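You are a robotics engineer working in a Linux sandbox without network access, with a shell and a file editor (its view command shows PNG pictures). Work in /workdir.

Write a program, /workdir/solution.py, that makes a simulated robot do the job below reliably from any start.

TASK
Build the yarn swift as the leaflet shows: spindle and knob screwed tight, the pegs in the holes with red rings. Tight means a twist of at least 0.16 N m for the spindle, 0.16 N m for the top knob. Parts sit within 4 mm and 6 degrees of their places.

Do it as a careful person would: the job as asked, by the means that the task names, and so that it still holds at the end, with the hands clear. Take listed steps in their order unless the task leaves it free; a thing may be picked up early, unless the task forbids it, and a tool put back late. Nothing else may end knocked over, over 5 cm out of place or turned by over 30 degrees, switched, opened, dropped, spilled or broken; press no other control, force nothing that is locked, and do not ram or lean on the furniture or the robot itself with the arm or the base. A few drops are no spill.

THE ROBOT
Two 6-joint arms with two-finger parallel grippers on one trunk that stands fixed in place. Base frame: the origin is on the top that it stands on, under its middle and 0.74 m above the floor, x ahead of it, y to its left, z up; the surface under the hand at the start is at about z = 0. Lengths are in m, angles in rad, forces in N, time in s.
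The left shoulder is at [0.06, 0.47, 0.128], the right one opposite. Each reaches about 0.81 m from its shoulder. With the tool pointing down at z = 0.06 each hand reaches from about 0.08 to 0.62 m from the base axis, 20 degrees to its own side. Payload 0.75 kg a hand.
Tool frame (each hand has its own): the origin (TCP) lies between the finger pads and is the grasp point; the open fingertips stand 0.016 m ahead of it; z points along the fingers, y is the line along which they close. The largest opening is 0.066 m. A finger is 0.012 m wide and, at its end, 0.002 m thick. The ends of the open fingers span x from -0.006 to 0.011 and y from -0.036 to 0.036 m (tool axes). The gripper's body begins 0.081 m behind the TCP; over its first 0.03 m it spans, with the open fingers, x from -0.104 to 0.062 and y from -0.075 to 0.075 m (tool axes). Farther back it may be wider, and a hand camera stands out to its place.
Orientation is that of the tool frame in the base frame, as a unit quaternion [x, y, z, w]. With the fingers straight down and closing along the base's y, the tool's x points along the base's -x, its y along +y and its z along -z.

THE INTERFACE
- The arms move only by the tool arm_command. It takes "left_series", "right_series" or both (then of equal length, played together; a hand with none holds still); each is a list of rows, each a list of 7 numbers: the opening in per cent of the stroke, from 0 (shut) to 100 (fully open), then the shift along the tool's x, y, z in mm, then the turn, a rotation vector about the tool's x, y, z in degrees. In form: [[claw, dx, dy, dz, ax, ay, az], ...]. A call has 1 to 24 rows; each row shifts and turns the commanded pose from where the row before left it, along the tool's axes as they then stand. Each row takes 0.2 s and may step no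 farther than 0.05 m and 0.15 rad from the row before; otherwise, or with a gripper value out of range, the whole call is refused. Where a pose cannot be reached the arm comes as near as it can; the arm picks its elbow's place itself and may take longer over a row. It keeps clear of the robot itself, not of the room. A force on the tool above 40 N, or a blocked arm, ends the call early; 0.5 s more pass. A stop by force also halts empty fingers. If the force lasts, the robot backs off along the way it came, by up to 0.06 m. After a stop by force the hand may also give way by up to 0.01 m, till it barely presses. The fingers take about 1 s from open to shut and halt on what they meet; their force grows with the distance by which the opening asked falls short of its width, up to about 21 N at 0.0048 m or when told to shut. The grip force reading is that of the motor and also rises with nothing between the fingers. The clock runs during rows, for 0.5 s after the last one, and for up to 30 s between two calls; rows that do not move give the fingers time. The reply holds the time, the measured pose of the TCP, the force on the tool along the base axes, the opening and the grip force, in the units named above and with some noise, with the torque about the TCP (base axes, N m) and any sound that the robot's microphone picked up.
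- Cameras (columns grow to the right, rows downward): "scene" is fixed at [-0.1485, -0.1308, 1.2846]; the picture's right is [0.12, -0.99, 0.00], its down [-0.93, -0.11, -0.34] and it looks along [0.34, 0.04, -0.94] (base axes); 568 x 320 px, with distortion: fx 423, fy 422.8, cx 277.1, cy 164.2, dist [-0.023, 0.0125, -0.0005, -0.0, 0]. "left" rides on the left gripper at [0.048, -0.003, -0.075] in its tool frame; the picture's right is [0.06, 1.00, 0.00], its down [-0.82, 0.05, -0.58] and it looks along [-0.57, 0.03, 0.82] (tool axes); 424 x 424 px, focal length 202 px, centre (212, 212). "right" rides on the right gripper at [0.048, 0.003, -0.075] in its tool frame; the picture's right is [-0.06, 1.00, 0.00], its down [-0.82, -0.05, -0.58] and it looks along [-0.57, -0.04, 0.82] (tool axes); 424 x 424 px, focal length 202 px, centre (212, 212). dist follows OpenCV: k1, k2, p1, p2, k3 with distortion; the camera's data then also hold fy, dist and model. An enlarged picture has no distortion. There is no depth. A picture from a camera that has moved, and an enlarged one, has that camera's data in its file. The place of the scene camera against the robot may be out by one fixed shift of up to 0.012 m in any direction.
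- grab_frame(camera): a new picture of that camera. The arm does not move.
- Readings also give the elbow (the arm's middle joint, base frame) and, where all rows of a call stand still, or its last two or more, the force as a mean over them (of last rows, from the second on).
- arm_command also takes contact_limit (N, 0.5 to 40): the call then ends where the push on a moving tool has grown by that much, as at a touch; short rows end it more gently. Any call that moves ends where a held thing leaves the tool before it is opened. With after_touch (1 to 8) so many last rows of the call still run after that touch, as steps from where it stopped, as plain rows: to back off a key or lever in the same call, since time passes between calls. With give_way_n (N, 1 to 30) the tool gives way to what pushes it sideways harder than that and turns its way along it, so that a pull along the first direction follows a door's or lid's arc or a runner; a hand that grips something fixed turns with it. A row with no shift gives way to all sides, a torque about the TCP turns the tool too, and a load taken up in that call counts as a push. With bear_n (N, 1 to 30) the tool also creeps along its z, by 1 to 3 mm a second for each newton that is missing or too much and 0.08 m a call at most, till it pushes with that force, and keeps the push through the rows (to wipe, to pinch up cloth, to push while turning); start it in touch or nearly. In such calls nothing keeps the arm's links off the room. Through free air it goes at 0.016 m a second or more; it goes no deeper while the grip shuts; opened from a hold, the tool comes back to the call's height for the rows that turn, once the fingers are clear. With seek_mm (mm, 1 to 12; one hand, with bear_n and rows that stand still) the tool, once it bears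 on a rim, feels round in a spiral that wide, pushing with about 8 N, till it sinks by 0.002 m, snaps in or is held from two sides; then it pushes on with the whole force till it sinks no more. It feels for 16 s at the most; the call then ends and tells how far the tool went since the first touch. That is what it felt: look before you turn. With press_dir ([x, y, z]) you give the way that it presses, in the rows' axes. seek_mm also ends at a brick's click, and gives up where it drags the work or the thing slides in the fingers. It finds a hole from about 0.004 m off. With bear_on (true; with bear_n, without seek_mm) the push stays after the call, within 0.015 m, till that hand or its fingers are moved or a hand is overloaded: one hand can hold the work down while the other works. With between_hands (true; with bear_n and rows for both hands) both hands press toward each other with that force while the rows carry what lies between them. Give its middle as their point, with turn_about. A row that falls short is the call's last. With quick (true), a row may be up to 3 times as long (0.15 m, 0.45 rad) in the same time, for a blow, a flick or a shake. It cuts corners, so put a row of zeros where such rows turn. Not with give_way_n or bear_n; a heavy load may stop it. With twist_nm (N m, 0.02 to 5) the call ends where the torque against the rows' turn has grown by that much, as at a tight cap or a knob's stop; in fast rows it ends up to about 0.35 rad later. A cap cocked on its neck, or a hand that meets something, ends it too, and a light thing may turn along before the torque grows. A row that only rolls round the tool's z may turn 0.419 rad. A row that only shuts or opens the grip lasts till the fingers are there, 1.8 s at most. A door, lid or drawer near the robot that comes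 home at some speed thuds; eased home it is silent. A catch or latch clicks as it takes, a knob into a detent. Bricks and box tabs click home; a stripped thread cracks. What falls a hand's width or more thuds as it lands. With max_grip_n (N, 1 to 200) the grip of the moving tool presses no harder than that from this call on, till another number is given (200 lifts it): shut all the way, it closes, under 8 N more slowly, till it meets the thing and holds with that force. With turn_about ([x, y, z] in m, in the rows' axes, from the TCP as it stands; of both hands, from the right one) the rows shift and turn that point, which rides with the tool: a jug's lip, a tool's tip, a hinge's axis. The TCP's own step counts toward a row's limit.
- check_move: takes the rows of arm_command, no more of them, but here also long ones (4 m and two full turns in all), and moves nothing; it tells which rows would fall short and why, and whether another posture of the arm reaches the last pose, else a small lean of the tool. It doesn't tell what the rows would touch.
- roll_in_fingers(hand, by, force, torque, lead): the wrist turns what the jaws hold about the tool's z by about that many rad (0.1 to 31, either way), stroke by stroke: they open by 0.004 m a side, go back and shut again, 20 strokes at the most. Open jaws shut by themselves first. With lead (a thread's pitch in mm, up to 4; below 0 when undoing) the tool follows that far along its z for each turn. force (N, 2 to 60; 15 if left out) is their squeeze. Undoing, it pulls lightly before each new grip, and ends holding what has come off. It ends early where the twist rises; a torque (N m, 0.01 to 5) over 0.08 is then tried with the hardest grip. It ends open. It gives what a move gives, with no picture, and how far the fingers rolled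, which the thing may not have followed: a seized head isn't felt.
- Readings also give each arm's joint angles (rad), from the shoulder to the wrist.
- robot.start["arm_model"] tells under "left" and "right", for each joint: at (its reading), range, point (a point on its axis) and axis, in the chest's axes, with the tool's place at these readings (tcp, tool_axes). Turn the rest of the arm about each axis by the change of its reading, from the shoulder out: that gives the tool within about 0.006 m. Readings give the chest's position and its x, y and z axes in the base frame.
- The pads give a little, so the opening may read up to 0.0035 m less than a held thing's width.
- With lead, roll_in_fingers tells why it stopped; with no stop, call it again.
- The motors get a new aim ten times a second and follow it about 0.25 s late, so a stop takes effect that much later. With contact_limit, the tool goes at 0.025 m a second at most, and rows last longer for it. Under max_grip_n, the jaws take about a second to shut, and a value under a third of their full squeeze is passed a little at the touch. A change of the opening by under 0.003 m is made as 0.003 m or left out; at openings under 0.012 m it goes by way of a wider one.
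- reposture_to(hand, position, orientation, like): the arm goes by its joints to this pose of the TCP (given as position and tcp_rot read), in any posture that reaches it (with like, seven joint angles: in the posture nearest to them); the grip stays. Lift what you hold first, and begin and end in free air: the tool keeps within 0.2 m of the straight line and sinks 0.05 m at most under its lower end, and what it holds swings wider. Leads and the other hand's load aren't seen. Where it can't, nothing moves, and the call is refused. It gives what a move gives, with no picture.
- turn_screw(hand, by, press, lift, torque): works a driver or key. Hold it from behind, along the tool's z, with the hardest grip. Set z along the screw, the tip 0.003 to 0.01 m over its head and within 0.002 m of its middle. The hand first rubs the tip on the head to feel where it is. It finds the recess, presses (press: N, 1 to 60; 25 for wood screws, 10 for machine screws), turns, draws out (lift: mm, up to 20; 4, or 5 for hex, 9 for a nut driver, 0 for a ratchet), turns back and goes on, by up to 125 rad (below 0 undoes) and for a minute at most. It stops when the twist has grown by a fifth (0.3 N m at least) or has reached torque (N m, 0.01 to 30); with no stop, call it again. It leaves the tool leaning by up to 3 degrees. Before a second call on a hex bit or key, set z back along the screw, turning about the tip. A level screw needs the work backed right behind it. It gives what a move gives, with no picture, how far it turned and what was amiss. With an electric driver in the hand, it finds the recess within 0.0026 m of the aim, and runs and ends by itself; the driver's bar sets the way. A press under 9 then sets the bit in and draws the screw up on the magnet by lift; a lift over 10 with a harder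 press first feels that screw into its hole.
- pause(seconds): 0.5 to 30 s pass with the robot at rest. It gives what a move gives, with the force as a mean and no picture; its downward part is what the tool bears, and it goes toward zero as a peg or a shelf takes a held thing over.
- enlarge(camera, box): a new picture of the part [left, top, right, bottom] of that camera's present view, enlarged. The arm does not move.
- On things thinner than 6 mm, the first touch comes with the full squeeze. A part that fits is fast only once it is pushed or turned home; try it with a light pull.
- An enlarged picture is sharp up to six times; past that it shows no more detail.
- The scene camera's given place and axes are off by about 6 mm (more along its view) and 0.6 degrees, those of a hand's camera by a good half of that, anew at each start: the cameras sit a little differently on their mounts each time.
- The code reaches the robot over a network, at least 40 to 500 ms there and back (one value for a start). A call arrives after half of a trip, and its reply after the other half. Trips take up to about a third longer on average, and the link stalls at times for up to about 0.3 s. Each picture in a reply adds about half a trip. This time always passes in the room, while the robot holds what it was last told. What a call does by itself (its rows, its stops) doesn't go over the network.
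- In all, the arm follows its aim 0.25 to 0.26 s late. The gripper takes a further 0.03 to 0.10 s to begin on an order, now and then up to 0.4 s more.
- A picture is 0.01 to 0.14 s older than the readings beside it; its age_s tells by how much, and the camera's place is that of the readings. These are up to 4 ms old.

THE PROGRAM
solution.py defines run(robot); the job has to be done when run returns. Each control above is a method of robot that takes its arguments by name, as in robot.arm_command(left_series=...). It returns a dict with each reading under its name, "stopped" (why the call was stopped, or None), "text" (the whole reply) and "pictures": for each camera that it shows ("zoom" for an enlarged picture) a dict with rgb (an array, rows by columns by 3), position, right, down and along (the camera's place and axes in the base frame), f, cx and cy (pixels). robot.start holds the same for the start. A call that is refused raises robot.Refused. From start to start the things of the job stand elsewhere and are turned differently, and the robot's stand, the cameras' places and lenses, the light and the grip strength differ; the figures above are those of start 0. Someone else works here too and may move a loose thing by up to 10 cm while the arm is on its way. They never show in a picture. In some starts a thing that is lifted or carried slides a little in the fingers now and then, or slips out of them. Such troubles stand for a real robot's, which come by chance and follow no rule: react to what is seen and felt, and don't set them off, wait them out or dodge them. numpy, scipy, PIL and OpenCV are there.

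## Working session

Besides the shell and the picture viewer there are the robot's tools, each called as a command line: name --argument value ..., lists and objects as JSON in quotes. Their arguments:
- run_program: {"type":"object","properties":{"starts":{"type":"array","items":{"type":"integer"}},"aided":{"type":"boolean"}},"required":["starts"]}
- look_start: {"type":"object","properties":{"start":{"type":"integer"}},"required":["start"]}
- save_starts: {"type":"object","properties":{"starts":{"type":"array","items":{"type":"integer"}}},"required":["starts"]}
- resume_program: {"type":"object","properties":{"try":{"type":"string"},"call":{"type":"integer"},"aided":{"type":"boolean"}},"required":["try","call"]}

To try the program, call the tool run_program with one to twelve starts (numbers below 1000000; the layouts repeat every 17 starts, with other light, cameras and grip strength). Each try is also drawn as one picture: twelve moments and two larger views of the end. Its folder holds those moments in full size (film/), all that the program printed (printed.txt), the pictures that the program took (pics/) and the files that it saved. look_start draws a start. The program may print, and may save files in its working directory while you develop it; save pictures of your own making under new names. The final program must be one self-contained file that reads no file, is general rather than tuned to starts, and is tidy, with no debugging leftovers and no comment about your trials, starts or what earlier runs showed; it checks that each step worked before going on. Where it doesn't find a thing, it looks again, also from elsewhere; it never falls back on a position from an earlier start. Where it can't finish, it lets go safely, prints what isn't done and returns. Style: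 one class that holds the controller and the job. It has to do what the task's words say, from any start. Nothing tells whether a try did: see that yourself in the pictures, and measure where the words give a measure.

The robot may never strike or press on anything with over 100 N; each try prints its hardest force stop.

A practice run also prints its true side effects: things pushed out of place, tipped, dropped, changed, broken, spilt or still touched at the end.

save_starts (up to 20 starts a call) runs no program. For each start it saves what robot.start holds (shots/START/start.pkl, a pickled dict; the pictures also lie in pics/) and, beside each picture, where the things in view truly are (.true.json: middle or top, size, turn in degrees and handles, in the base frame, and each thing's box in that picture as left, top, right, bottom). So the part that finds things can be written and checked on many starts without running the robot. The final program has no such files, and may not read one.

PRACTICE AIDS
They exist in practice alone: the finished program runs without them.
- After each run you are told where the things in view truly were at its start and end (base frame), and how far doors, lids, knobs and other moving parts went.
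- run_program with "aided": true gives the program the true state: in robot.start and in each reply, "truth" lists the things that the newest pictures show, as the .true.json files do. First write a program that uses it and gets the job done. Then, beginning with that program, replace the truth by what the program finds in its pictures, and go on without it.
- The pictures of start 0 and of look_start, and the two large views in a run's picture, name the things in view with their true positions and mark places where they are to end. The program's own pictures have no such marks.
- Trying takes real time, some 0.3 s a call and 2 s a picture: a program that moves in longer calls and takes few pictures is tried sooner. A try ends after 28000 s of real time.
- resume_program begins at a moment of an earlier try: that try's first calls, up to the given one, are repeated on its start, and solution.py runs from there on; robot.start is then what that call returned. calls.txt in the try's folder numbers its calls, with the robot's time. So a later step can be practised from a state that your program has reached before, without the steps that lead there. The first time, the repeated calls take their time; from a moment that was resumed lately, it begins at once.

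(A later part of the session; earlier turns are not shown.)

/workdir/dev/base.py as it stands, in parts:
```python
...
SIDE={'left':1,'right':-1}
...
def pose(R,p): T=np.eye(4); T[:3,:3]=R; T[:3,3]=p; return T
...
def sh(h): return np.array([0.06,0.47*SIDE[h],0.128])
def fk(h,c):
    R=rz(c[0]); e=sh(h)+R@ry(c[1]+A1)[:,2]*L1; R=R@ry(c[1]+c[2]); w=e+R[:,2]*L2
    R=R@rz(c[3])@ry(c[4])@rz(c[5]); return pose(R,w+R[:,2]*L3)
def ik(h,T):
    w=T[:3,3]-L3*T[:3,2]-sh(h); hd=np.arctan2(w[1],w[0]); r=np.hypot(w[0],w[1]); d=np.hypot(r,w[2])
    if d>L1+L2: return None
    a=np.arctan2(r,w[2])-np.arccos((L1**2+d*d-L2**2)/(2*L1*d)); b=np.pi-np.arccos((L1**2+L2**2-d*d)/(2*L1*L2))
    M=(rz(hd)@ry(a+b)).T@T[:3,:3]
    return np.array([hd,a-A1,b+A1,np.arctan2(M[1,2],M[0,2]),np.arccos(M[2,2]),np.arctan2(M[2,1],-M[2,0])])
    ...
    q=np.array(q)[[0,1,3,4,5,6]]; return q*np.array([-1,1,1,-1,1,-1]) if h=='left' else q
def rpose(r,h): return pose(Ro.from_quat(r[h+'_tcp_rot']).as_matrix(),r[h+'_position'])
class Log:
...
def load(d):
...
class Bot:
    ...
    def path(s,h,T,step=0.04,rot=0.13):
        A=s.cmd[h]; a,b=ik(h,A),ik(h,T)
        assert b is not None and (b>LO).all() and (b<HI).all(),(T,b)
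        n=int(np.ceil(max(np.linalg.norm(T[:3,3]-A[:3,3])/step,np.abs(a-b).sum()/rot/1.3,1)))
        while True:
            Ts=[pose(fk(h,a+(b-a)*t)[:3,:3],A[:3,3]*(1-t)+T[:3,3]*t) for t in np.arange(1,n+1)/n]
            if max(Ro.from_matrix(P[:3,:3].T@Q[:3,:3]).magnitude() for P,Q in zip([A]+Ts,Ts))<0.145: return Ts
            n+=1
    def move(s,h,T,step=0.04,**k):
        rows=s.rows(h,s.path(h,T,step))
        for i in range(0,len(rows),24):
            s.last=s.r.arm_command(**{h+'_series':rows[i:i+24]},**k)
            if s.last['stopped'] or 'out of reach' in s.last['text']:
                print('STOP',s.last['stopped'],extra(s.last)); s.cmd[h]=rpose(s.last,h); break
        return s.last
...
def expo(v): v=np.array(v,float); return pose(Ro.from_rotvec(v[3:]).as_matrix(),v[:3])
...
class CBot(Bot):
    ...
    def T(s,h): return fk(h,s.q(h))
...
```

```bash
cd /workdir; cat > dev/cal2.py <<'EOF'
import sys; sys.path.insert(0,'/workdir/dev')
from sfm import *
from scipy.optimize import least_squares
def feats(V):
    sift=cv2.SIFT_create(1500,contrastThreshold=0.012)
    for v in V:
        g=cv2.cvtColor(v['im'],cv2.COLOR_RGB2GRAY)
        mask=(cv2.erode(cv2.medianBlur(v['im'].max(2),9),np.ones((9,9)))>70).astype(np.uint8)
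        kp,de=sift.detectAndCompute(g,mask)
        v['x']=np.c_[(np.array([k.pt for k in kp])+0.25-212)/202.2,np.ones(len(kp))]; v['x']/=np.linalg.norm(v['x'],axis=1,keepdims=True); v['de']=np.sqrt(de/de.sum(1,keepdims=True))
def meet(ca,ra,cb,rb):
    n=np.cross(ra,rb); n2=(n*n).sum(-1)+1e-9; d=cb-ca
    ta=(np.cross(d,rb)*n).sum(-1)/n2; tb=(np.cross(d,ra)*n).sum(-1)/n2
    return ta,tb,(d*n).sum(-1)/np.sqrt(n2),np.sqrt(n2)
def matches(V):
    out=[]
    for i,a in enumerate(V):
        for j,b in enumerate(V[:i]):
            S=a['de']@b['de'].T; o=np.argsort(-S,1)[:,:2]; d=np.sqrt(np.maximum(2-2*np.take_along_axis(S,o,1),0))
            g=np.where((d[:,0]<0.75*d[:,1])&(S.argmax(0)[o[:,0]]==np.arange(len(S))))[0]
            xa,xb=a['x'][g],b['x'][o[g,0]]
            ta,tb,gap,sn=meet(a['C'][:3,3],xa@a['C'][:3,:3].T,b['C'][:3,3],xb@b['C'][:3,:3].T)
            ok=(np.abs(gap)<0.05)&(np.minimum(ta,tb)>0.12)&(np.maximum(ta,tb)<1.0)&(sn>0.1)
            if ok.sum()>=10: out+=[(i,j,*p,*q) for p,q in zip(xa[ok],xb[ok])]
    return np.array(out)
def cams(V,x,sig):
    P=dict(zip(SIDE,x.reshape(2,-1)*sig)); out=[]
    for v in V:
        p=P[v['h']]; S=pose(np.eye(3),sh(v['h']))
        out.append(S@expo(p[12:18])@np.linalg.inv(S)@fk(v['h'],v['qq']+p[:6])@v['M']@expo(p[6:12]))
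    return np.array(out)
def fit(V,Mt,sig):
    i,j=Mt[:,0].astype(int),Mt[:,1].astype(int); x=np.zeros(2*len(sig))
    def res(x,full=False):
        C=cams(V,x,sig); ra=np.einsum('nij,nj->ni',C[i,:3,:3],Mt[:,2:5]); rb=np.einsum('nij,nj->ni',C[j,:3,:3],Mt[:,5:8])
        ta,tb,gap,sn=meet(C[i,:3,3],ra,C[j,:3,3],rb)
        if full: return C[i,:3,3]+ra*ta[:,None],sn
        d=C[j,:3,3]-C[i,:3,3]; na,nb=np.cross(d,ra),np.cross(d,rb)
        return (na*rb).sum(1)/np.sqrt((na*na+nb*nb).sum(1))*202
    for s in (10,5,2.5,1.2,0.6,0.4,0.4,0.4):
        r=res(x); J=np.array([(res(x+1e-4*d)-r)/1e-4 for d in np.eye(len(x))]).T; w=1/(s*s+r*r)*min(1,300/len(r))
        x=x-np.linalg.solve(J.T@(J*w[:,None])+np.eye(len(x)),J.T@(w*r)+x)
    r=res(x); return x,r,res(x,True)
if __name__=='__main__':
  rng=np.random.default_rng(0)
  for d in ['runs/005_start0','runs/005_start17','runs/005_start6']:
    V,obs,X,C,cnt,e,Hi=pickle.load(open(d+'/sfm.pkl','rb')); feats(V)
    for h in SIDE:
        M=np.mean([np.linalg.inv(v['T'])@v['C'] for v in V if v['h']==h],0); U,_,W=np.linalg.svd(M[:3,:3]); M[:3,:3]=U@W
        print(h,M[:3,3]*1000,np.std([(np.linalg.inv(v['T'])@v['C'])[:3,3] for v in V if v['h']==h],0)*1000)
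        for v in V:
            if v['h']==h: v['M']=M; v['qq']=ik(h,v['C']@np.linalg.inv(M))
    good=np.where(cnt>40)[0]
    for n,base in ((50,.005),(50,1e-6),(12,.005),(12,.005),(8,.005)):
        sig=np.array([.04]*6+[.004]*3+[.006]*3+[base*0.6]*3+[base]*3)
        ix=np.r_[[i for h in SIDE for i in rng.permutation([i for i in range(len(V)) if V[i]['h']==h and cnt[i]>=12])[:n]]]
        U=[V[i] for i in ix]; t=time.time(); Mt=matches(U); x,r,(P,sn)=fit(U,Mt,sig); K=cams(V,x,sig)[good]
        A=np.concatenate([K[:,:3,3]+K[:,:3,2]*z for z in (0,0.15)]); B=np.concatenate([C[good,:3,3]+C[good,:3,2]*z for z in (0,0.15)])
        R,_=Ro.align_vectors(A-A.mean(0),B-B.mean(0)); Bc=R.apply(B-B.mean(0)); sc=((A-A.mean(0))*Bc).sum()/(Bc**2).sum(); E=(A-A.mean(0)-sc*Bc)*1000
        k=(np.abs(r)<0.6)&(sn>0.3); z=P[k,2]*1000; top=z[(abs(z-32)<10)&(P[k,0]<0.5)&(P[k,1]<0.1)]
        print(d[-7:],len(U),base,'m',len(Mt),'inl %.2f med %.2f'%((abs(r)<1).mean(),np.median(abs(r))),'err',E.std(0),'tilt',R.as_rotvec()*1000,'sc %.4f'%sc,'top',np.percentile(top,[25,50,75]) if len(top) else '','%.1fs'%(time.time()-t))
        if n==50: print('    ',(x.reshape(2,-1)*sig*1000).round(1))
EOF
python3 dev/cal2.py
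```

```text
left [ 47.63  -2.73 -75.37] [0.28 0.35 0.17]
right [ 48.29   2.88 -74.49] [0.36 0.54 0.24]
_start0 39 0.005 m 4354 inl 0.90 med 0.15 err [0.88 0.66 0.99] tilt [-17.01   0.65  -7.19] sc 0.9984 top [27.25 29.93 31.34] 2.8s
     [[-22.6   3.5 -10.8   7.1 -35.3   4.   -1.4  -3.8   2.3   0.2  -0.6  -0.1  -0.3   0.1  -0.6   0.4   1.5  -0.4]
 [-22.9   0.3   1.5  10.2  39.8   4.9   4.3   0.2  -1.6  -1.9   1.4   0.5   0.3  -0.1   0.6   1.   -1.5  -0.4]]
_start0 39 1e-06 m 4379 inl 0.90 med 0.15 err [0.87 0.69 0.99] tilt [-15.78   0.32  -8.11] sc 0.9982 top [26.84 29.71 30.98] 3.0s
     [[-23.3   5.6 -10.9   7.  -35.8   4.1  -1.5  -3.7   2.4   0.7  -0.7  -0.2  -0.    0.   -0.    0.    0.   -0. ]
 [-24.4  -2.4   1.3   9.9  40.4   5.    4.4   0.   -1.4  -2.3   1.3   0.5   0.   -0.    0.    0.   -0.   -0. ]]
_start0 24 0.005 m 1692 inl 0.90 med 0.13 err [0.96 0.85 1.02] tilt [-19.39   1.16  -6.14] sc 0.9992 top [27.27 30.18 31.24] 1.5s
_start0 24 0.005 m 2063 inl 0.91 med 0.13 err [0.86 0.78 0.92] tilt [-14.87   3.02  -7.2 ] sc 0.9980 top [27.48 29.26 30.41] 1.5s
_start0 16 0.005 m 1233 inl 0.92 med 0.13 err [0.59 0.75 0.9 ] tilt [-12.69   1.26  -9.21] sc 0.9982 top [26.58 29.51 30.13] 1.0s
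left [ 47.95  -2.57 -75.33] [0.3  0.22 0.19]
right [ 48.06   2.6  -74.54] [0.43 0.36 0.16]
start17 40 0.005 m 7291 inl 0.88 med 0.17 err [0.74 0.76 0.61] tilt [-5.9   6.29 -1.93] sc 1.0041 top [25.81 29.55 30.77] 4.0s
     [[-22.   -0.9  -8.3   7.5 -36.5  -3.1   1.    1.   -3.9   1.9   2.3   1.4  -0.3   0.5  -0.6   1.9   1.8  -0.3]
 [-21.6   0.8   2.5  11.2  38.2   5.    1.4   1.3   0.5   3.5  -2.7  -1.9   0.3  -0.5   0.6  -0.2  -1.8  -0.3]]
start17 40 1e-06 m 7317 inl 0.88 med 0.18 err [0.72 0.78 0.63] tilt [-4.88  6.86 -2.62] sc 1.0033 top [25.83 29.59 30.83] 5.1s
     [[-22.1   3.8  -9.1   7.5 -36.8  -2.2   1.2   1.3  -3.9   2.8   2.    1.2  -0.    0.   -0.    0.    0.   -0. ]
 [-23.7  -0.5   1.9  11.   39.    5.1   1.4   1.4   0.4   3.5  -2.7  -2.    0.   -0.    0.   -0.   -0.   -0. ]]
start17 24 0.005 m 2707 inl 0.88 med 0.17 err [0.75 0.72 0.68] tilt [-6.1   3.52 -1.98] sc 1.0039 top [26.87 31.12 32.26] 2.3s
start17 24 0.005 m 2467 inl 0.87 med 0.17 err [0.83 0.7  0.65] tilt [-5.48  5.46 -2.23] sc 1.0041 top [25.2  28.12 30.18] 2.2s
start17 16 0.005 m 869 inl 0.86 med 0.17 err [0.89 0.88 0.7 ] tilt [-3.62  6.8  -2.26] sc 1.0056 top [28.36 29.37 31.15] 1.1s
left [ 47.73  -3.16 -75.47] [0.24 0.34 0.17]
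right [ 48.22   3.15 -74.45] [0.47 0.51 0.23]
_start6 41 0.005 m 4835 inl 0.88 med 0.17 err [0.56 0.64 0.76] tilt [ 1.44  8.66 21.3 ] sc 1.0006 top [25.57 29.21 30.24] 3.9s
     [[ 18.9   1.7   1.3 -61.8  -3.4  28.8   0.8  -2.4  -6.3  -1.6  -1.1  -0.1   0.2   0.9   0.8  -1.3  -1.9   0.3]
 [ 11.6  -1.9  -0.9 -34.   -7.6 -58.6  -0.2   0.1   2.3  -1.9   0.2  -1.4  -0.2  -0.9  -0.8  -0.7   1.9   0.2]]
_start6 41 1e-06 m 4804 inl 0.88 med 0.17 err [0.66 0.92 0.74] tilt [ 0.55  9.55 22.4 ] sc 0.9982 top [26.26 29.28 30.36] 3.0s
     [[ 20.8  -1.2   1.2 -61.9  -2.2  28.3   0.7  -2.3  -6.5  -1.8  -1.   -0.    0.    0.    0.   -0.   -0.    0. ]
 [ 11.2   1.6  -0.9 -33.6  -8.1 -59.1  -0.2   0.3   2.4  -1.4  -0.1  -1.6  -0.   -0.   -0.   -0.    0.    0. ]]
_start6 24 0.005 m 1141 inl 0.86 med 0.17 err [0.73 0.84 0.84] tilt [ 0.23  5.52 19.97] sc 1.0008 top [26.14 30.53 31.36] 1.1s
_start6 24 0.005 m 1634 inl 0.90 med 0.16 err [0.69 0.64 0.87] tilt [ 0.61  7.3  21.43] sc 1.0000 top [25.65 30.23 31.83] 1.2s
_start6 16 0.005 m 444 inl 0.85 med 0.20 err [0.77 0.61 0.84] tilt [ 2.37  8.01 19.72] sc 1.0007 top [28.23 30.69 31.89] 0.6s
```

```bash
mkdir -p /workdir/src; cd /workdir/src; cat > a_geometry.py <<'EOF'
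"""Builds the yarn swift of the leaflet with two arms and their hand cameras.

The arms first calibrate themselves from pictures of the table. Every part is
then found by its colour, measured by fitting its edges, picked with a planned
grip, measured again in the fingers and put in its place. Lengths are in m and
angles in rad; poses are 4 x 4 matrices.
"""
import itertools
import re
from types import SimpleNamespace as Record

import cv2
import numpy as np
from scipy.spatial.transform import Rotation

MM = 0.001
DEG = np.pi / 180
UP = np.array([0.0, 0.0, 1.0])
SIDES = {"right": -1, "left": 1}
OTHER = {"right": "left", "left": "right"}


# ---------------------------------------------------------------- geometry

def turn(axis, angle):
    """The pose that turns by angle about the x, y or z axis."""
    i, j = {"x": (1, 2), "y": (2, 0), "z": (0, 1)}[axis]
    pose = np.eye(4)
    pose[i, i] = pose[j, j] = np.cos(angle)
    pose[j, i] = np.sin(angle)
    pose[i, j] = -pose[j, i]
    return pose


def shift(x, y, z):
    pose = np.eye(4)
    pose[:3, 3] = x, y, z
    return pose


def nudge(step):
    """The pose of a shift and a rotation vector, six numbers in all."""
    pose = shift(*step[:3])
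    pose[:3, :3] = Rotation.from_rotvec(step[3:]).as_matrix()
    return pose


def step_of(pose):
    return np.r_[pose[:3, 3], Rotation.from_matrix(pose[:3, :3]).as_rotvec()]


def invert(pose):
    result = np.eye(4)
    result[:3, :3] = pose[:3, :3].T
    result[:3, 3] = -pose[:3, 3] @ pose[:3, :3]
    return result


def carry(pose, points):
    return np.asarray(points) @ pose[:3, :3].T + pose[:3, 3]


def unit(vectors):
    return vectors / (np.linalg.norm(vectors, axis=-1, keepdims=True) + 1e-12)


def pointing(point, yaw, pitch=0.0):
    """A tool pose that points down and leans by pitch toward the direction yaw."""
    return shift(*point) @ turn("z", yaw) @ turn("y", np.pi - pitch)


def yaw_of(pose):
    return np.arctan2(pose[1, 0], pose[0, 0])


def tilt_of(pose):
    return np.arccos(np.clip(pose[2, 2], -1, 1))


def block(pose, x, y, z, rounded=False):
    """An obstacle: a box with these spans in pose, or the upright cylinder in it."""
    low, high = np.array([x, y, z], float).T
    return invert(pose @ shift(*(low + high) / 2)), (high - low) / 2, rounded


def column(pose, radius, z):
    return block(pose, (-radius, radius), (-radius, radius), z, True)


def distances(blocks, points):
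    """The signed distance of each point from the nearest of the blocks."""
    frames, halves, rounded = (np.array(item) for item in zip(*blocks))
    local = np.abs(points @ frames[:, :3, :3].transpose(0, 2, 1) + frames[:, None, :3, 3])
    local[rounded, :, 0] = np.hypot(local[rounded, :, 0], local[rounded, :, 1])
    local[rounded, :, 1] = 0
    over = local - halves[:, None]
    outside = np.sqrt((np.maximum(over, 0) ** 2).sum(2))
    return (outside + np.minimum(over.max(2), 0)).min(0)


# --------------------------------------------------------------- the robot

UPPER_ARM, ELBOW_BEND, FOREARM, HAND = 0.3059, 0.1959, 0.3, 0.1997
FRICTION = np.array([7, 9, 6, 6, 5, 6]) * 1e-3  # how far each joint trails its command
FULL_GAP = 66 * MM
FINGERTIP = np.array([2.5, 0, 16]) * MM


def shoulder(hand):
    return np.array([0.06, 0.47 * SIDES[hand], 0.128])


def forward(hand, q):
    """The tool pose for heading, shoulder, elbow and the three wrist angles."""
    upper = shift(*shoulder(hand)) @ turn("z", q[0]) @ turn("y", q[1] + ELBOW_BEND)
    lower = upper @ shift(0, 0, UPPER_ARM) @ turn("y", q[2] - ELBOW_BEND)
    wrist = lower @ shift(0, 0, FOREARM) @ turn("z", q[3]) @ turn("y", q[4])
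    return wrist @ turn("z", q[5]) @ shift(0, 0, HAND)


def joints_for(hand, pose):
    """The joint angles with the elbow up; beyond reach, those of the stretched arm."""
    x, y, z = pose[:3, 3] - HAND * pose[:3, 2] - shoulder(hand)
    heading, out = np.arctan2(y, x), np.hypot(x, y)
    span = np.clip(np.hypot(out, z), 0.05, UPPER_ARM + FOREARM - 1e-6)
    lean = np.arctan2(out, z) - np.arccos((UPPER_ARM**2 + span**2 - FOREARM**2) / (2 * UPPER_ARM * span))
    bend = np.arccos((span**2 - UPPER_ARM**2 - FOREARM**2) / (2 * UPPER_ARM * FOREARM))
    wrist = (turn("z", heading) @ turn("y", lean + bend))[:3, :3].T @ pose[:3, :3]
    return np.array([heading, lean - ELBOW_BEND, bend + ELBOW_BEND, np.arctan2(wrist[1, 2], wrist[0, 2]),
                     np.arccos(np.clip(wrist[2, 2], -1, 1)), np.arctan2(wrist[2, 1], -wrist[2, 0])])


def joint_range(hand):
    """The part of the joints' ranges that is used; the trunk limits the inward heading."""
    heading = (-1.0, 1.32) if hand == "right" else (-1.32, 1.0)
    return np.array([heading, (-1.0, 1.17), (0.5, 2.85), (-2.6, 2.6), (0.2, 2.12), (-2.92, 2.92)]).T


def hand_balls():
    """Balls (x, y, z, radius) that cover one finger, and those that cover the hand's body."""
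    finger = []
    for z, low, high, radius in ((14.5, -4, 9, 1.5), (10, -6, 10, 2.5), (5, -8, 11, 3.5), (-2, -11, 13, 5),
                                 (-10, -15, 15, 7), (-20, -19, 17, 10), (-33, -26, 23, 12),
                                 (-48, -30, 28, 14), (-64, -30, 28, 14)):
        finger += [(x, radius, z, radius) for x in np.linspace(low + radius, high - radius, 3)]
    body = [(x, y, -87, 15) for x in (-21, -2, 17) for y in np.linspace(-62, 62, 7)]
    body += [(50, 0, -82, 17), (33, 0, -95, 15), (-45, 0, -115, 20)]
    body += [(x, y, z, 20) for x in (-94, -72) for y in (-9, 9) for z in (-111, -122)]
    body += [(-8, 0, -120, 33), (0, 0, -150, 40), (0, 0, -180, 42), (0, 0, -205, 42)]
    return np.array(finger) * MM, np.array(body) * MM


FINGER_BALLS, BODY_BALLS = hand_balls()
FINGERS = 2 * len(FINGER_BALLS)


def arm_balls(hand, q, gap):
    """Balls that cover the whole arm, the fingers first, and the tool pose."""
    tool = forward(hand, q)
    finger = FINGER_BALLS + [0, gap / 2, 0, 0]
    balls = np.vstack([finger, finger * [1, -1, 1, 1], BODY_BALLS])
    balls[:, :3] = carry(tool, balls[:, :3])
    elbow = shoulder(hand) + UPPER_ARM * (turn("z", q[0]) @ turn("y", q[1] + ELBOW_BEND))[:3, 2]
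    wrist = tool[:3, 3] - HAND * tool[:3, 2]
    links = np.vstack([np.linspace(wrist, elbow, 8), np.linspace(elbow, shoulder(hand), 8)[1:5]])
    return np.vstack([balls, np.c_[links, np.full(len(links), 0.042)]]), tool


def robot_blocks():
    """The camera post and the arms' bases."""
    blocks = [column(np.eye(4), 0.055, (0, 0.1)), column(np.eye(4), 0.03, (0, 1.0))]
    for hand in SIDES:
        base = shift(*shoulder(hand)[:2], 0)
        blocks += [column(base, 0.11, (0, 0.035)), column(base, 0.065, (0, 0.19))]
    return blocks
EOF
cat > /workdir/dev/views.py <<'EOF'
import sys; sys.path.insert(0,'/workdir/src')
from a_geometry import *
np.set_printoptions(precision=2,suppress=True,linewidth=200)
S={'right':[(25,-50,25,-80,-15,0),(33,-42,24,-20,-25,15),(20,-38,24,20,5,0),(22,-22,24,0,5,-20),(36,-22,22,-35,-15,10),(27,-6,19,-20,10,0),(33,-10,21,50,-20,-15),(35,-25,24,85,-10,20),(27,-18,24,165,-15,0),(34,-44,25,150,-15,-10)],
'left':[(27,33,25,55,-15,0),(36,28,24,0,-20,-15),(21,25,24,-25,10,0),(21,10,22,0,5,20),(36,13,22,20,-15,-10),(26,0,18,0,15,0),(32,5,20,-50,-10,15),(35,22,24,-80,0,-20),(27,12,23,-165,-15,0),(34,33,25,-135,-10,10)]}
g=np.stack(np.meshgrid(np.arange(0.05,0.61,0.05),np.arange(0.4,-0.71,-0.05),indexing='ij'),-1); cnt=np.zeros(g.shape[:2],int)
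for h in S:
    lo,hi=joint_range(h)
    for x,y,z,a,t,r in S[h]:
        T=pointing(np.array([x,y,z])/100,a*DEG,t*DEG)@turn('x',r*DEG); q=joints_for(h,T); print(h,q,((q>lo+.06)&(q<hi-.06)).all())
        C=T@shift(.048,0,-.075)@turn('y',-35*DEG)@turn('z',np.pi/2); p=carry(invert(C),np.dstack([g,0*g[...,0]])); u=p[...,:2]/p[...,2:]*202+212
        cnt+=(p[...,2]>0)&(u.min(-1)>0)&(u.max(-1)<424)&(u[...,1]<190+0.8*abs(u[...,0]-212))&(np.linalg.norm(p,axis=-1)<0.55)
print(cnt[::-1])
EOF
python3 /workdir/dev/views.py
```

```text
right [-0.39 -0.48  1.98  0.23  1.78  1.04] True
right [ 0.19  0.04  1.57 -0.01  2.04  0.48] True
right [ 0.6  -0.7   2.13 -0.02  1.63  0.25] True
right [ 0.9  -0.42  1.99  0.16  1.25  0.86] True
right [0.6  0.28 1.26 0.19 1.86 1.22] True
right [ 1.17  0.35  1.24 -0.17  1.55  1.52] True
right [0.83 0.65 0.71 0.29 2.12 0.12] False
right [ 0.85 -0.06  1.65 -0.38  1.48 -0.64] True
right [ 1.09 -0.05  1.62 -0.26  1.52 -1.79] True
right [ 0.33 -0.3   1.85 -0.31  1.56 -2.27] True
left [-0.39 -0.33  1.86 -0.26  1.67 -1.36] True
left [-0.58  0.28  1.22  0.04  2.07 -0.53] False
left [-1.05 -0.4   1.94  0.1   1.46 -0.61] True
left [-1.15 -0.09  1.75 -0.07  1.13 -1.12] True
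left [-0.78  0.57  0.8  -0.18  2.04 -1.16] True
left [-1.27  0.49  1.06  0.25  1.52 -1.27] False
left [-0.91  0.65  0.73 -0.29  1.92 -0.14] True
left [-0.87 -0.05  1.63  0.3   1.39  0.5 ] True
left [-1.16  0.13  1.43  0.26  1.55  1.72] True
left [-0.59 -0.07  1.6   0.21  1.75  1.77] True
[[ 0  3  3  3  4  2  3  3  3  2  3  3  2  3  1  1  1  0  1  1  1  1  1]
 [ 1  4  6  5  4  4  3  5  4  2  3  4  3  3  2  2  4  4  2  2  2  1  1]
 [ 1  6  6  6  5  7  6  5  5  4  3  5  4  3  6  6  5  4  4  2  2  2  0]
 [ 4  7  6  6  7  9 10  9  7  8  6  5  7  8  7  7  6  5  3  3  3  2  0]
 [ 4  5  9  9 10 10 13 12 10 11 10 10 11 10  8  7  8  6  4  4  4  3  2]
 [ 5  6  8  9 10 12 13 12 13 11 11 11 11 11 11  9  9  7  5  5  5  4  2]
 [ 5  6  7  8 10 12 13 12 12 13 13 13 13 11 11  9  9  6  5  5  4  2  2]
 [ 6  6  7  8 11 12 11 11 12 14 13 13 13 11  9  9  5  5  5  5  4  2  2]
 [ 5  6  6  6 10 10  8  8  9 10 11 10 11 11  8  7  5  5  5  5  5  2  2]
 [ 5  5  4  6  9  5  6  7  8  8  8  8  7  8  7  6  5  5  6  4  3  3  2]
 [ 4  4  3  3  3  3  3  4  4  2  2  3  3  3  4  5  4  4  5  3  3  3  3]
 [ 3  3  2  2  1  1  1  1  2  2  2  1  2  1  2  3  3  3  3  3  3  3  3]]
```

```bash
cd /workdir/src; cat > b_shapes.py <<'EOF'


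# --------------------------------------------------------------- the parts

def ring_points(centre, radius, count):
    angles = (np.arange(count) + 0.5) * 2 * np.pi / count
    radial = np.c_[np.cos(angles), np.sin(angles), np.zeros(count)]
    return np.asarray(centre) + radius * radial, np.cross(UP, radial)


def line_points(start, end, spacing):
    count = max(2, int(np.linalg.norm(end - start) / spacing))
    points = start + np.outer((np.arange(count) + 0.5) / count, end - start)
    return points, np.tile(unit(end - start), (count, 1))


def turned(colour, profile, columns, bore=0.0, marks=()):
    """A round part from its outline (radius, z) and the circles marked on it, all in mm."""
    profile, bore = np.array(profile) * MM, bore * MM
    circles = [ring_points([0, 0, z], r, int(np.clip(r / MM * 3, 16, 90)))
               for r, z in [*profile, *np.reshape(marks, (-1, 2)) * MM]]

    def inside(points):
        radius = np.hypot(points[..., 0], points[..., 1]) + 0.1 * MM
        return (radius < np.interp(points[..., 2], profile[:, 1], profile[:, 0], -1, -1)) & (radius > bore)

    def edges(eye):
        found = list(circles)
        for (r0, z0), (r1, z1) in zip(profile, profile[1:]):
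            grazing = (r0 + (r1 - r0) * (eye[2] - z0) / max(z1 - z0, 1e-9)) / np.hypot(*eye[:2])
            if z1 - z0 > MM and abs(grazing) < 1:
                for angle in np.arctan2(eye[1], eye[0]) + np.array([-1, 1]) * np.arccos(grazing):
                    radial = np.array([np.cos(angle), np.sin(angle), 0])
                    found.append(line_points(r0 * radial + z0 * UP, r1 * radial + z1 * UP, 1.5 * MM))
        return [np.vstack(item) for item in zip(*found)]

    height = profile[-1, 1]
    skin = [ring_points([0, 0, z * MM], r * MM, 8)[0] for r, low, high in columns
            for z in np.linspace(low, high, 2 + int((high - low) / 15))]
    return Record(colour=colour, inside=inside, edges=edges, round=True, skin=np.vstack(skin),
                  middle=height / 2 * UP, size=np.hypot(height / 2, profile[:, 0].max()),
                  blocks=lambda pose: [column(pose, r * MM, (low * MM, high * MM)) for r, low, high in columns])


def plank(colour, length, width, height, holes=(), notch=None):
    """A flat part that lies along x, with holes (x, radius) and a notch (from z, to z), all in mm."""
    x, y, z = length / 2 * MM, width / 2 * MM, height * MM
    holes = np.reshape(holes, (-1, 2)) * MM
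    low, high = np.array(notch or (0, 0)) * MM
    half = 15.5 * MM if notch else 0
    floor, mouth = (low, high) if low else (high, low)
    outline = [(-x, z - mouth), (-x, mouth), (-half, mouth), (-half, floor)][:4 if notch else 2] if notch \
        else [(-x, 0), (-x, z)]
    outline += [(-a, b) for a, b in outline[::-1]]
    lines = [((a, side, b), (c, side, d)) for (a, b), (c, d) in zip(outline, np.roll(outline, 1, 0))
             for side in (-y, y)] + [((a, -y, b), (a, y, b)) for a, b in outline]
    found = [line_points(np.array(a), np.array(b), max(2 * MM, abs(a[0] - b[0]) / 40)) for a, b in lines]
    for at, radius in holes:
        faces = (floor, z - mouth) if notch and at == 0 else (0, z)
        found += [ring_points([at, 0, face], radius, 24 if at == 0 else 12) for face in faces]
    found = [np.vstack(item) for item in zip(*found)]

    def inside(points):
        along, across, up = np.abs(points[..., 0]), np.abs(points[..., 1]), points[..., 2]
        solid = (along < x) & (across < y) & (up > 0) & (up < z) & ~((along < half) & (up > low) & (up < high))
        for at, radius in holes:
            solid &= np.hypot(points[..., 0] - at, across) > radius + 0.1 * MM
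        return solid

    skin = np.array(list(itertools.product(np.linspace(-x, x, int(length / 14)), (-y, y), (0, z))))
    return Record(colour=colour, inside=inside, edges=lambda eye: found, round=False, skin=skin,
                  middle=z / 2 * UP, size=np.hypot(x, y),
                  blocks=lambda pose: [block(pose, (-x, x), (-y, y), (0, z))])


PEG_HOLES = [side * at * MM for side in (-1, 1) for at in (125, 155, 185)]
ARM_HOLES = [(0, 5.4)] + [(at / MM, 5) for at in PEG_HOLES]
SHAPES = {
    "foot": turned("pale", [(75, 0), (75, 34)], [(75, 0, 34)], marks=[(8, 34), (4.3, 34)]),
    "spindle": turned("brown", [(3, 0), (4, 1.5), (4, 8), (14.75, 8), (14.75, 32), (5, 32), (5, 59), (4, 59),
                                (4, 67.5), (3, 69)], [(4, 0, 8), (15, 8, 32), (5, 32, 69)]),
    "washer": turned("white", [(16, 0), (16, 8)], [(16, 0, 8)], 5.5, [(6.5, 8)]),
    "pale arm": plank("pale", 400, 30, 18, ARM_HOLES, (9, 18)),
    "dark arm": plank("brown", 400, 30, 18, ARM_HOLES, (0, 9)),
    "knob": turned("red", [(14.75, 0), (14.75, 20), (11, 24)], [(15, 0, 24)]),
    "peg": turned("pale", [(4.75, 0), (4.75, 16), (8, 16), (8, 86), (10.5, 92), (10.5, 100), (6, 106)],
                  [(5, 0, 16), (8, 16, 88), (10.5, 88, 106)]),
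    "rack": plank("pale", 150, 60, 24),
}
EOF
cat > c_vision.py <<'EOF'


# ------------------------------------------------------------------ vision

def project(picture, points):
    """Pixel places (column, row) and depths of points."""
    local = carry(invert(picture.camera), points)
    depth = np.maximum(local[..., 2:], 1e-3)
    return local[..., :2] / depth * picture.f + picture.centre, local[..., 2]


def features(picture):
    """Rays, in the camera's axes, and descriptors of the picture's key points outside the robot."""
    bright = cv2.erode(cv2.medianBlur(picture.rgb.max(2), 9), np.ones((9, 9))) > 70
    sift = cv2.SIFT_create(1500, contrastThreshold=0.012)
    keys, marks = sift.detectAndCompute(cv2.cvtColor(picture.rgb, cv2.COLOR_RGB2GRAY), bright.astype(np.uint8))
    if len(keys) < 2:
        return np.zeros((2, 3)), np.zeros((2, 128))
    places = (np.array([key.pt for key in keys]) - 0.25 - picture.centre) / picture.f
    return unit(np.c_[places, np.ones(len(keys))]), np.sqrt(marks / marks.sum(1, keepdims=True))


def meet(cameras, matches):
    """For matched rays: where they meet, their depths, the sine between them and how far they miss, as an angle."""
    first, second = (cameras[matches[:, k].astype(int)] for k in (0, 1))
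    ray_a = np.einsum("nij,nj->ni", first[:, :3, :3], matches[:, 2:5])
    ray_b = np.einsum("nij,nj->ni", second[:, :3, :3], matches[:, 5:8])
    base = second[:, :3, 3] - first[:, :3, 3]
    normal, plane_a, plane_b = np.cross(ray_a, ray_b), np.cross(base, ray_a), np.cross(base, ray_b)
    square = (normal**2).sum(1) + 1e-12
    depths = np.array([(plane_b * normal).sum(1), (plane_a * normal).sum(1)]) / square
    miss = (plane_a * ray_b).sum(1) / np.sqrt((plane_a**2 + plane_b**2).sum(1) + 1e-12)
    return first[:, :3, 3] + ray_a * depths[0, :, None], depths, np.sqrt(square), miss


def match_pictures(pictures):
    """Rows of (picture, picture, ray, ray) for key points that two pictures share."""
    found = [features(picture) for picture in pictures]
    cameras = np.array([picture.camera for picture in pictures])
    rows = [np.zeros((0, 8))]
    for i, j in itertools.combinations(range(len(pictures)), 2):
        gaps = 1 - found[i][1] @ found[j][1].T
        best, runner_up = np.partition(gaps, 1, axis=1)[:, :2].T
        nearest = gaps.argmin(1)
        kept = np.flatnonzero((best < 0.56 * runner_up) & (gaps.argmin(0)[nearest] == np.arange(len(gaps))))
        matches = np.c_[np.tile((i, j), (len(kept), 1)), found[i][0][kept], found[j][0][nearest[kept]]]
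        _, depths, sine, miss = meet(cameras, matches)
        likely = (np.abs(miss) < 0.12) & (depths.min(0) > 0.12) & (depths.max(0) < 1) & (sine > 0.1)
        if likely.sum() >= 10:
            rows.append(matches[likely])
    return np.vstack(rows)
EOF
cat > d_motion.py <<'EOF'


# ----------------------------------------------------------------- the job

class Trouble(Exception):
    """A step did not go as planned."""


# Tool poses for the survey: x, y, z in cm; yaw, pitch and roll in degrees.
SURVEY = {
    "right": [(25, -50, 25, -80, -5, 0), (33, -44, 24, -20, -10, 15), (22, -38, 24, 10, 15, 0),
              (22, -22, 24, 0, 10, -20), (36, -22, 22, -35, -10, 10), (28, -6, 19, -15, 20, 0),
              (33, -10, 21, 50, -10, -15), (35, -25, 24, 85, -10, 20), (27, -18, 24, 165, -5, 0),
              (34, -44, 25, 150, -15, -10)],
    "left": [(27, 33, 25, 55, -15, 0), (36, 26, 24, 0, -5, -15), (21, 25, 24, -25, 10, 0),
             (21, 10, 22, 0, 10, 20), (36, 13, 22, 20, -10, -10), (29, 1, 18, 0, 15, 0),
             (32, 5, 20, -50, -10, 15), (35, 22, 24, -80, 0, -20), (27, 12, 23, -150, -5, 0),
             (34, 33, 25, -135, -10, 10)],
}
TRAVEL_ROOM = 18 * MM


class SwiftBuilder:
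    """The controller of both arms and the job that they do."""

    def __init__(self, robot):
        self.robot = robot
        self.state = robot.start
        self.random = np.random.default_rng(0)
        self.offset = {hand: np.zeros(6) for hand in SIDES}  # true joint angles less their readings
        self.sag = {hand: np.zeros(6) for hand in SIDES}  # commands less the readings, friction aside
        self.command = {hand: self.reading(hand) for hand in SIDES}
        self.command_known = dict.fromkeys(SIDES, False)
        self.claw = dict.fromkeys(SIDES, 100.0)
        self.told_mount = {hand: invert(self.reading(hand)) @ self.told_camera(robot.start["pictures"][hand])
                           for hand in SIDES}
        self.mount = dict(self.told_mount)
        self.held = dict.fromkeys(SIDES)
        self.things = []
        self.furniture = [block(np.eye(4), (-1, 1), (-1, 1), (0, 0.13)),
                          block(np.eye(4), (0.48, 1), (-1, 1), (0, 0.27))]

    def note(self, *words):
        pass

    # ---- readings

    def reading(self, hand):
        pose = shift(*self.state[f"{hand}_position"])
        pose[:3, :3] = Rotation.from_quat(self.state[f"{hand}_tcp_rot"]).as_matrix()
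        return pose

    def joints(self, hand):
        return joints_for(hand, self.reading(hand)) + self.offset[hand]

    def tool(self, hand):
        return forward(hand, self.joints(hand))

    def gap(self, hand):
        return self.state[f"{hand}_finger_gap"]

    # ---- commands

    def update(self, reply):
        self.state = reply
        for hand, thing in self.held.items():
            if thing:
                thing.pose = self.tool(hand) @ thing.in_tool

    def rows_for(self, hand, poses):
        steps = [step_of(invert(a) @ b) for a, b in zip([self.command[hand], *poses], poses)]
        return [[self.claw[hand], *np.round(np.r_[step[:3] / MM, step[3:] / DEG], 5).tolist()] for step in steps]

    def play(self, hand, poses, **options):
        """Command the poses in turn. Returns why the arm stopped early, or None."""
        for first in range(0, len(poses), 24):
            batch = poses[first:first + 24]
            self.update(self.robot.arm_command(**{f"{hand}_series": self.rows_for(hand, batch)}, **options))
            stop = self.state["stopped"] or ("out of reach" if "out of reach" in self.state["text"] else None)
            if stop:
                self.note("stop", hand, stop[:110])
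                self.command[hand] = self.reading(hand)
                self.command_known[hand] = "now the measured one" in stop
                row = re.search(r"row (\d+).*on the row's line", stop)
                if row:
                    end = batch[int(row.group(1)) - 1]
                    along = unit(batch[-1][:3, 3] - batch[max(int(row.group(1)) - 4, 0)][:3, 3])
                    behind = along * (along @ (self.command[hand] - end)[:3, 3])
                    self.command[hand] = shift(*behind) @ end
                return stop
            self.command[hand] = batch[-1]
        return None

    def commands_for(self, hand, path):
        """Command poses for a path of true joint angles, in steps that a row allows."""
        poses, last = [], joints_for(hand, self.command[hand])
        for q in path:
            q = q - self.offset[hand] + self.sag[hand]
            step = step_of(invert(forward(hand, last)) @ forward(hand, q))
            count = 1 + int(max(np.linalg.norm(step[:3]) / 0.045, np.linalg.norm(step[3:]) / 0.14))
            poses += [forward(hand, between) for between in np.linspace(last, q, count + 1)[1:]]
            last = q
        return poses

    def follow(self, hand, path, **options):
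        return self.play(hand, self.commands_for(hand, path), **options)

    def set_gap(self, hand, gap):
        self.claw[hand] = float(np.clip(100 * gap / FULL_GAP, 0, 100))
        self.play(hand, [self.command[hand]])

    def pin_command(self, hand):
        """After a stop the commanded pose is only roughly known: set it anew, in free air."""
        if not self.command_known[hand]:
            pose = self.command[hand]
            try:
                self.update(self.robot.reposture_to(
                    hand=hand, position=pose[:3, 3].tolist(), like=self.state[f"{hand}_joint angles"],
                    orientation=Rotation.from_matrix(pose[:3, :3]).as_quat().tolist()))
            except self.robot.Refused:
                return
            self.command_known[hand] = True

    # ---- keeping clear

    def obstacles(self, without=()):
        things = [thing for thing in self.things if not any(thing is other for other in without)]
        return robot_blocks() + self.furniture + [item for thing in things for item in thing.shape.blocks(thing.pose)]

    def room_test(self, hand, gap=None, load=None):
        """A function that gives the least distance from anything at given joint angles."""
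        gap = self.gap(hand) if gap is None else gap
        load = load or self.held[hand]
        blocks = self.obstacles([load]) + [block(np.eye(4), (-1, 1), (-1, 1), (-1, 0.02))]
        other = arm_balls(OTHER[hand], self.joints(OTHER[hand]), self.gap(OTHER[hand]))[0]
        skin = np.c_[carry(load.in_tool, load.shape.skin), np.zeros(len(load.shape.skin))] if load else None

        def room(q):
            balls, tool = arm_balls(hand, q, gap)
            least = np.inf
            if load:
                points = np.c_[carry(tool, skin[:, :3]), skin[:, 3]]
                least = ball_distance(points, balls[-10:])
                balls = np.vstack([balls, points])
            return min(least, (distances(blocks, balls[:, :3]) - balls[:, 3]).min(), ball_distance(balls, other))
        return room

    def within_range(self, hand, pose, spare=0.0):
        """The joint angles for pose, or None where the arm can't take it."""
        q = joints_for(hand, pose)
        low, high = joint_range(hand)
        read = q - self.offset[hand]
        return q if (read > low + spare).all() and (read < high - spare).all() else None

    def route(self, hand, goal):
        """Joint angles to pass through so that the arm and its load touch nothing."""
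        start, room = self.joints(hand), self.room_test(hand)
        ends = [(q, room(q) - 3 * MM) for q in (start, goal)]
        low, high = joint_range(hand) + self.offset[hand]

        def free(a, b):
            count = 2 + int(np.abs((b - a) * (1, 1, 1, 0.6, 0.6, 0.4)).sum() / 0.04)
            for q in self.random.permutation(np.linspace(a, b, count)):
                if room(q) < min(TRAVEL_ROOM, *(need + 0.03 * np.abs(q - end).max() for end, need in ends)):
                    return False
            return True

        def raised(q, height):
            return np.clip(joints_for(hand, shift(0, 0, height) @ forward(hand, q)), low, high)

        if free(start, goal):
            return [goal]
        trees = [[[start]], [[goal]]]
        for attempt in range(240):
            near, far = trees[attempt % 2], trees[1 - attempt % 2]
            if attempt < 8:
                q = raised(near[0][0], 0.04 * (1 + attempt // 2))
            else:
                q = raised(start + self.random.uniform() * (goal - start), self.random.uniform(0, 0.2))
                q = np.clip(q + self.random.normal(size=6) * (0.2, 0.1, 0.1, 0.2, 0.2, 0.6), low, high)
            nearest = [sorted(tree, key=lambda branch: np.abs(branch[-1] - q).sum())[:3] for tree in (near, far)]
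            branch = next((branch + [q] for branch in nearest[0] if free(branch[-1], q)), None)
            if branch:
                near.append(branch)
                rest = next((rest for rest in nearest[1] if free(rest[-1], q)), None)
                if rest:
                    path = (branch + rest[::-1])[::1 if attempt % 2 == 0 else -1]
                    for index in range(len(path) - 2, 0, -1):
                        if free(path[index - 1], path[index + 1]):
                            del path[index]
                    return path[1:]
        raise Trouble(f"no free way for the {hand} arm")

    # ---- moving

    def travel(self, hand, goal):
        """Go to the joint angles goal through free air."""
        self.pin_command(hand)
        corners = [self.joints(hand)] + self.route(hand, goal)
        path = []
        for a, b in zip(corners, corners[1:]):
            probes = [forward(hand, q) for q in np.linspace(a, b, 9)]
            steps = np.array([step_of(invert(p) @ r) for p, r in zip(probes, probes[1:])])
            rows = 8 * max(np.linalg.norm(steps[:, :3], axis=1).max() / 0.035,
                           np.linalg.norm(steps[:, 3:], axis=1).max() / 0.135)
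            pace = np.r_[0.4, np.ones(int(np.ceil(max(rows - 1.2, 0)))), 0.6, 0.25]
            path += [a + (b - a) * share for share in np.cumsum(pace) / pace.sum()]
        stop = self.follow(hand, path)
        if stop:
            raise Trouble(f"the {hand} arm was stopped on its way: {stop}")
        moved = np.clip((corners[-1] - corners[-2]) / 0.02, -1, 1)
        self.sag[hand] += 0.7 * (goal - self.joints(hand) - FRICTION * moved) * (0, 1, 1, 0.5, 1, 0)

    def park(self, hand):
        goal = joints_for(hand, pointing([0.27, 0.54 * SIDES[hand], 0.28], 0))
        if np.abs(goal - self.joints(hand)).max() > 0.1:
            self.travel(hand, goal)

    # ---- looking

    @staticmethod
    def told_camera(shot):
        pose = shift(*shot["position"])
        pose[:3, :3] = Rotation.from_matrix(np.transpose([shot["right"], shot["down"], shot["along"]])).as_matrix()
        return pose

    def place_camera(self, picture):
        """Give the picture its true camera pose and that of the tool."""
        read = joints_for(picture.hand, picture.told @ invert(self.told_mount[picture.hand]))
        picture.tool = forward(picture.hand, read + self.offset[picture.hand])
        picture.camera = picture.tool @ self.mount[picture.hand] @ picture.aside

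    def photograph(self, hand, point=None, radius=0.0):
        """A picture by this hand's camera, enlarged to the ball of radius round point if that is given."""
        whole = self.robot.start["pictures"][hand]
        if point is None:
            shot = self.robot.grab_frame(camera=hand)["pictures"][hand]
        else:
            view = Record(camera=self.tool(hand) @ self.mount[hand], f=whole["f"], centre=(whole["cx"], whole["cy"]))
            place, depth = project(view, point)
            side = whole["rgb"].shape[0]
            half = int(np.clip(1.15 * whole["f"] * radius / max(depth, 0.02), side / 12 + 1, side / 2))
            left, top = np.clip(place - half, 0, side - 2 * half).astype(int).tolist()
            shot = self.robot.enlarge(camera=hand, box=[left, top, left + 2 * half, top + 2 * half])["pictures"]["zoom"]
        picture = Record(hand=hand, rgb=np.asarray(shot["rgb"]), f=shot["f"], told=self.told_camera(shot), aside=np.eye(4),
                         centre=np.array([shot["cx"], shot["cy"]]) - 0.5,
                         robot=np.vstack([arm_balls(side, self.joints(side), self.gap(side))[0] for side in SIDES]))
        self.place_camera(picture)
        return picture

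    def survey(self):
        """Pictures of the whole table by the hands that are empty."""
        pictures = []
        for hand in SIDES:
            if self.held[hand]:
                continue
            self.park(OTHER[hand])
            for x, y, z, yaw, pitch, roll in SURVEY[hand]:
                pose = pointing(np.array([x, y, z]) / 100, yaw * DEG, pitch * DEG) @ turn("x", roll * DEG)
                q = self.within_range(hand, pose)
                if q is not None and self.room_test(hand)(q) > TRAVEL_ROOM:
                    self.travel(hand, q)
                    pictures.append(self.photograph(hand))
                    pictures[-1].mount = invert(self.reading(hand)) @ pictures[-1].told
        return pictures

    def calibrate(self, pictures):
        """Fit the joints' offsets and the cameras' mounts so that the pictures agree. Returns the points seen."""
        for hand in SIDES:
            steps = [step_of(invert(self.told_mount[hand]) @ item.mount) for item in pictures if item.hand == hand]
            self.told_mount[hand] = self.told_mount[hand] @ nudge(np.mean(steps, 0))
        matches = match_pictures(pictures)
        spread = np.repeat([0.04, 0.004, 0.006], [6, 3, 3])

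        def misses(values):
            for hand, own in zip(SIDES, values.reshape(2, -1) * spread):
                self.offset[hand], self.mount[hand] = own[:6], self.told_mount[hand] @ nudge(own[6:])
            for picture in pictures:
                self.place_camera(picture)
            return meet(np.array([picture.camera for picture in pictures]), matches)

        values = np.zeros(24)
        for scale in (50e-3, 25e-3, 12e-3, 6e-3, 3e-3, 2e-3, 2e-3, 2e-3):
            miss = misses(values)[3]
            slopes = np.array([(misses(values + 1e-4 * axis)[3] - miss) / 1e-4 for axis in np.eye(24)])
            weights = min(1, 300 / max(len(miss), 1)) / (scale**2 + miss**2)
            values -= np.linalg.solve(slopes * weights @ slopes.T + np.eye(24), slopes @ (weights * miss) + values)
        points, _, sine, miss = misses(values)
        good = np.abs(miss) < 3e-3
        self.note("calibration", len(pictures), len(miss), good.sum(), (values.reshape(2, -1) * spread / MM).round(1))
        if good.sum() < 100:
            raise Trouble("the pictures show too little to calibrate the arms")
        return points[good & (sine > 0.25)]

    def sight_is_free(self, eye, point, without):
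        line = np.linspace(eye, point, 30)[3:-3]
        return distances(self.obstacles(without), line).min() > 0

    def go_to_view(self, hand, thing, point, distance, unlike=()):
        """Bring the camera to where it sees point, from a direction unlike the given ones."""
        now, room, options = self.joints(hand), self.room_test(hand), []
        for away, yaw, pitch in itertools.product((1, 1.35, 1.8), range(0, 360, 20), (-30, -10, 10, 25, 45)):
            aim = np.array([-np.sin(10 * DEG), 0, np.cos(10 * DEG)])
            pose = pointing(point, yaw * DEG, pitch * DEG) @ shift(*-(self.mount[hand][:3, 3] + away * distance * aim))
            q = self.within_range(hand, pose, 0.03)
            sight = pose[:3, :3] @ aim
            if q is not None and all(sight @ other < np.cos(35 * DEG) for other in unlike):
                cost = np.abs(q - now).max() + 4 * (away - 1) + 3 * abs(np.arccos(-sight[2]) - 30 * DEG)
                options.append((cost, q, sight, away * distance))
        for _, q, sight, length in sorted(options, key=lambda option: option[0]):
            if room(q) > TRAVEL_ROOM and self.sight_is_free(point - sight * length, point, [thing, self.held[hand]]):
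                self.travel(hand, q)
                return sight
        return None
EOF
cat >> a_geometry.py <<'EOF'


def ball_distance(first, second):
    """The least distance between two sets of balls."""
    square = (first[:, :3]**2).sum(1)[:, None] + (second[:, :3]**2).sum(1) - 2 * first[:, :3] @ second[:, :3].T
    return (np.sqrt(np.maximum(square, 0)) - first[:, 3:] - second[:, 3]).min()
EOF
cat > /workdir/tools/build.sh <<'EOF'
#!/bin/bash
cat /workdir/src/[a-z]_*.py > /workdir/dev/swift.py
EOF
chmod +x /workdir/tools/build.sh; /workdir/tools/build.sh
cat > /workdir/dev/truth.py <<'EOF'
import json,glob,re,os,numpy as np
from swift import *
def truth(start):
    T={}
    for s in os.listdir('/workdir/shots'):
        if int(s)%17==start%17:
            for f in glob.glob(f'/workdir/shots/{s}/pics/*.true.json'):
                for t in json.load(open(f))['things']: T[(t['name'],tuple(np.round(t['centre'],2)))]=t
    return list(T.values())
NAMES={'swift foot':'foot','thick washer':'washer','pale arm':'pale arm','dark arm':'dark arm','yarn peg':'peg','spindle':'spindle','top knob':'knob','spindle rack':'rack','peg holder':'rack'}
def gauge(b): return shift(.06,0,0)@turn('z',np.mean([b.offset[h][0] for h in SIDES]))@shift(-.06,0,0)
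def true_things(start,G=np.eye(4)):
    out=[];furn=[]
    for t in truth(start):
        P=G@shift(*t['centre'])@turn('z',t['yaw']*DEG)
        if t['name'] in NAMES:
            n=NAMES[t['name']]; s=SHAPES[n]; out.append(Record(name=n,shape=s,pose=P@turn('x',t['tilt']*DEG)@shift(*-s.middle),raw=t))
        elif t['name']=='leaflet' and t['centre'][1]<0.3: furn.append(block(P,(-.22,.22),(-.1,.1),(-.14,.14)))
    return out,furn
def start_no(): return int(re.search(r'start(\d+)$',os.getcwd()).group(1))
EOF
cd /workdir; python3 - <<'EOF'
import sys; sys.path.insert(0,'dev')
from truth import *
for s in range(17):
    th,f=true_things(s); print(s,len(th),len(f),[n for n in SHAPES if n not in [t.name for t in th]],[(t.name,t.raw['tilt']) for t in th if t.raw['tilt'] and t.raw['tilt']!=90 or t.name.endswith('arm') and t.raw['tilt']])
EOF
cat > solution.py <<'EOF'
import sys; sys.path.insert(0,'/workdir/dev')
from truth import *
import pickle,base,time
def run(robot):
    out=open('out.txt','w',1); np.set_printoptions(precision=2,suppress=True,linewidth=200)
    b=SwiftBuilder(base.Log(robot)); b.note=lambda *w:print('%.0f'%b.state['t'],*w,file=out)
    for h in SIDES: b.set_gap(h,0.004)
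    P=b.survey(); t=time.time(); X=b.calibrate(P); b.note('cal time',time.time()-t)
    b.things,b.furniture=true_things(start_no(),gauge(b)); close=[]
    todo=[t for t in b.things if t.name not in('rack','peg')]+[t for t in b.things if t.name=='peg'][::2]
    for h in ('left','right'):
        b.park(OTHER[h])
        for t in todo:
            X0=carry(t.pose,t.shape.middle)
            if (X0[1]>-0.02)!=(h=='left'): continue
            seen=[];pics=[]
            try:
                for i in range(2):
                    s=b.go_to_view(h,t,X0,0.16+0.3*t.shape.size,seen)
                    if s is None: b.note('no view',t.name); break
                    seen.append(s); pics.append(b.photograph(h,X0,t.shape.size+0.015))
                    if t.shape.size>0.07: pics.append(b.photograph(h,X0+[0,0,0.01],0.04))
            except Trouble as e: b.note(t.name,e)
            close.append((t.name,t.pose,pics)); b.note(t.name,len(pics),b.sag[h]*1000)
    for p in P+[p for c in close for p in c[2]]: p.rgb=cv2.imencode('.png',p.rgb)[1]
    pickle.dump(dict(P=P,X=X,close=close,G=gauge(b),offset=b.offset,mount=b.mount),open('data.pkl','wb'))
EOF
```

```text
0 12 1 [] []
1 12 1 [] [('dark arm', 2)]
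2 12 1 [] [('pale arm', 29)]
3 12 1 [] []
4 12 1 [] []
5 12 1 [] []
6 12 1 [] []
7 12 1 [] []
8 12 1 [] []
9 12 1 [] []
10 12 1 [] []
11 12 1 [] []
12 12 1 [] []
13 12 0 [] [('spindle', 76)]
14 12 1 [] [('dark arm', 90)]
15 11 0 [] []
16 12 1 [] []
```

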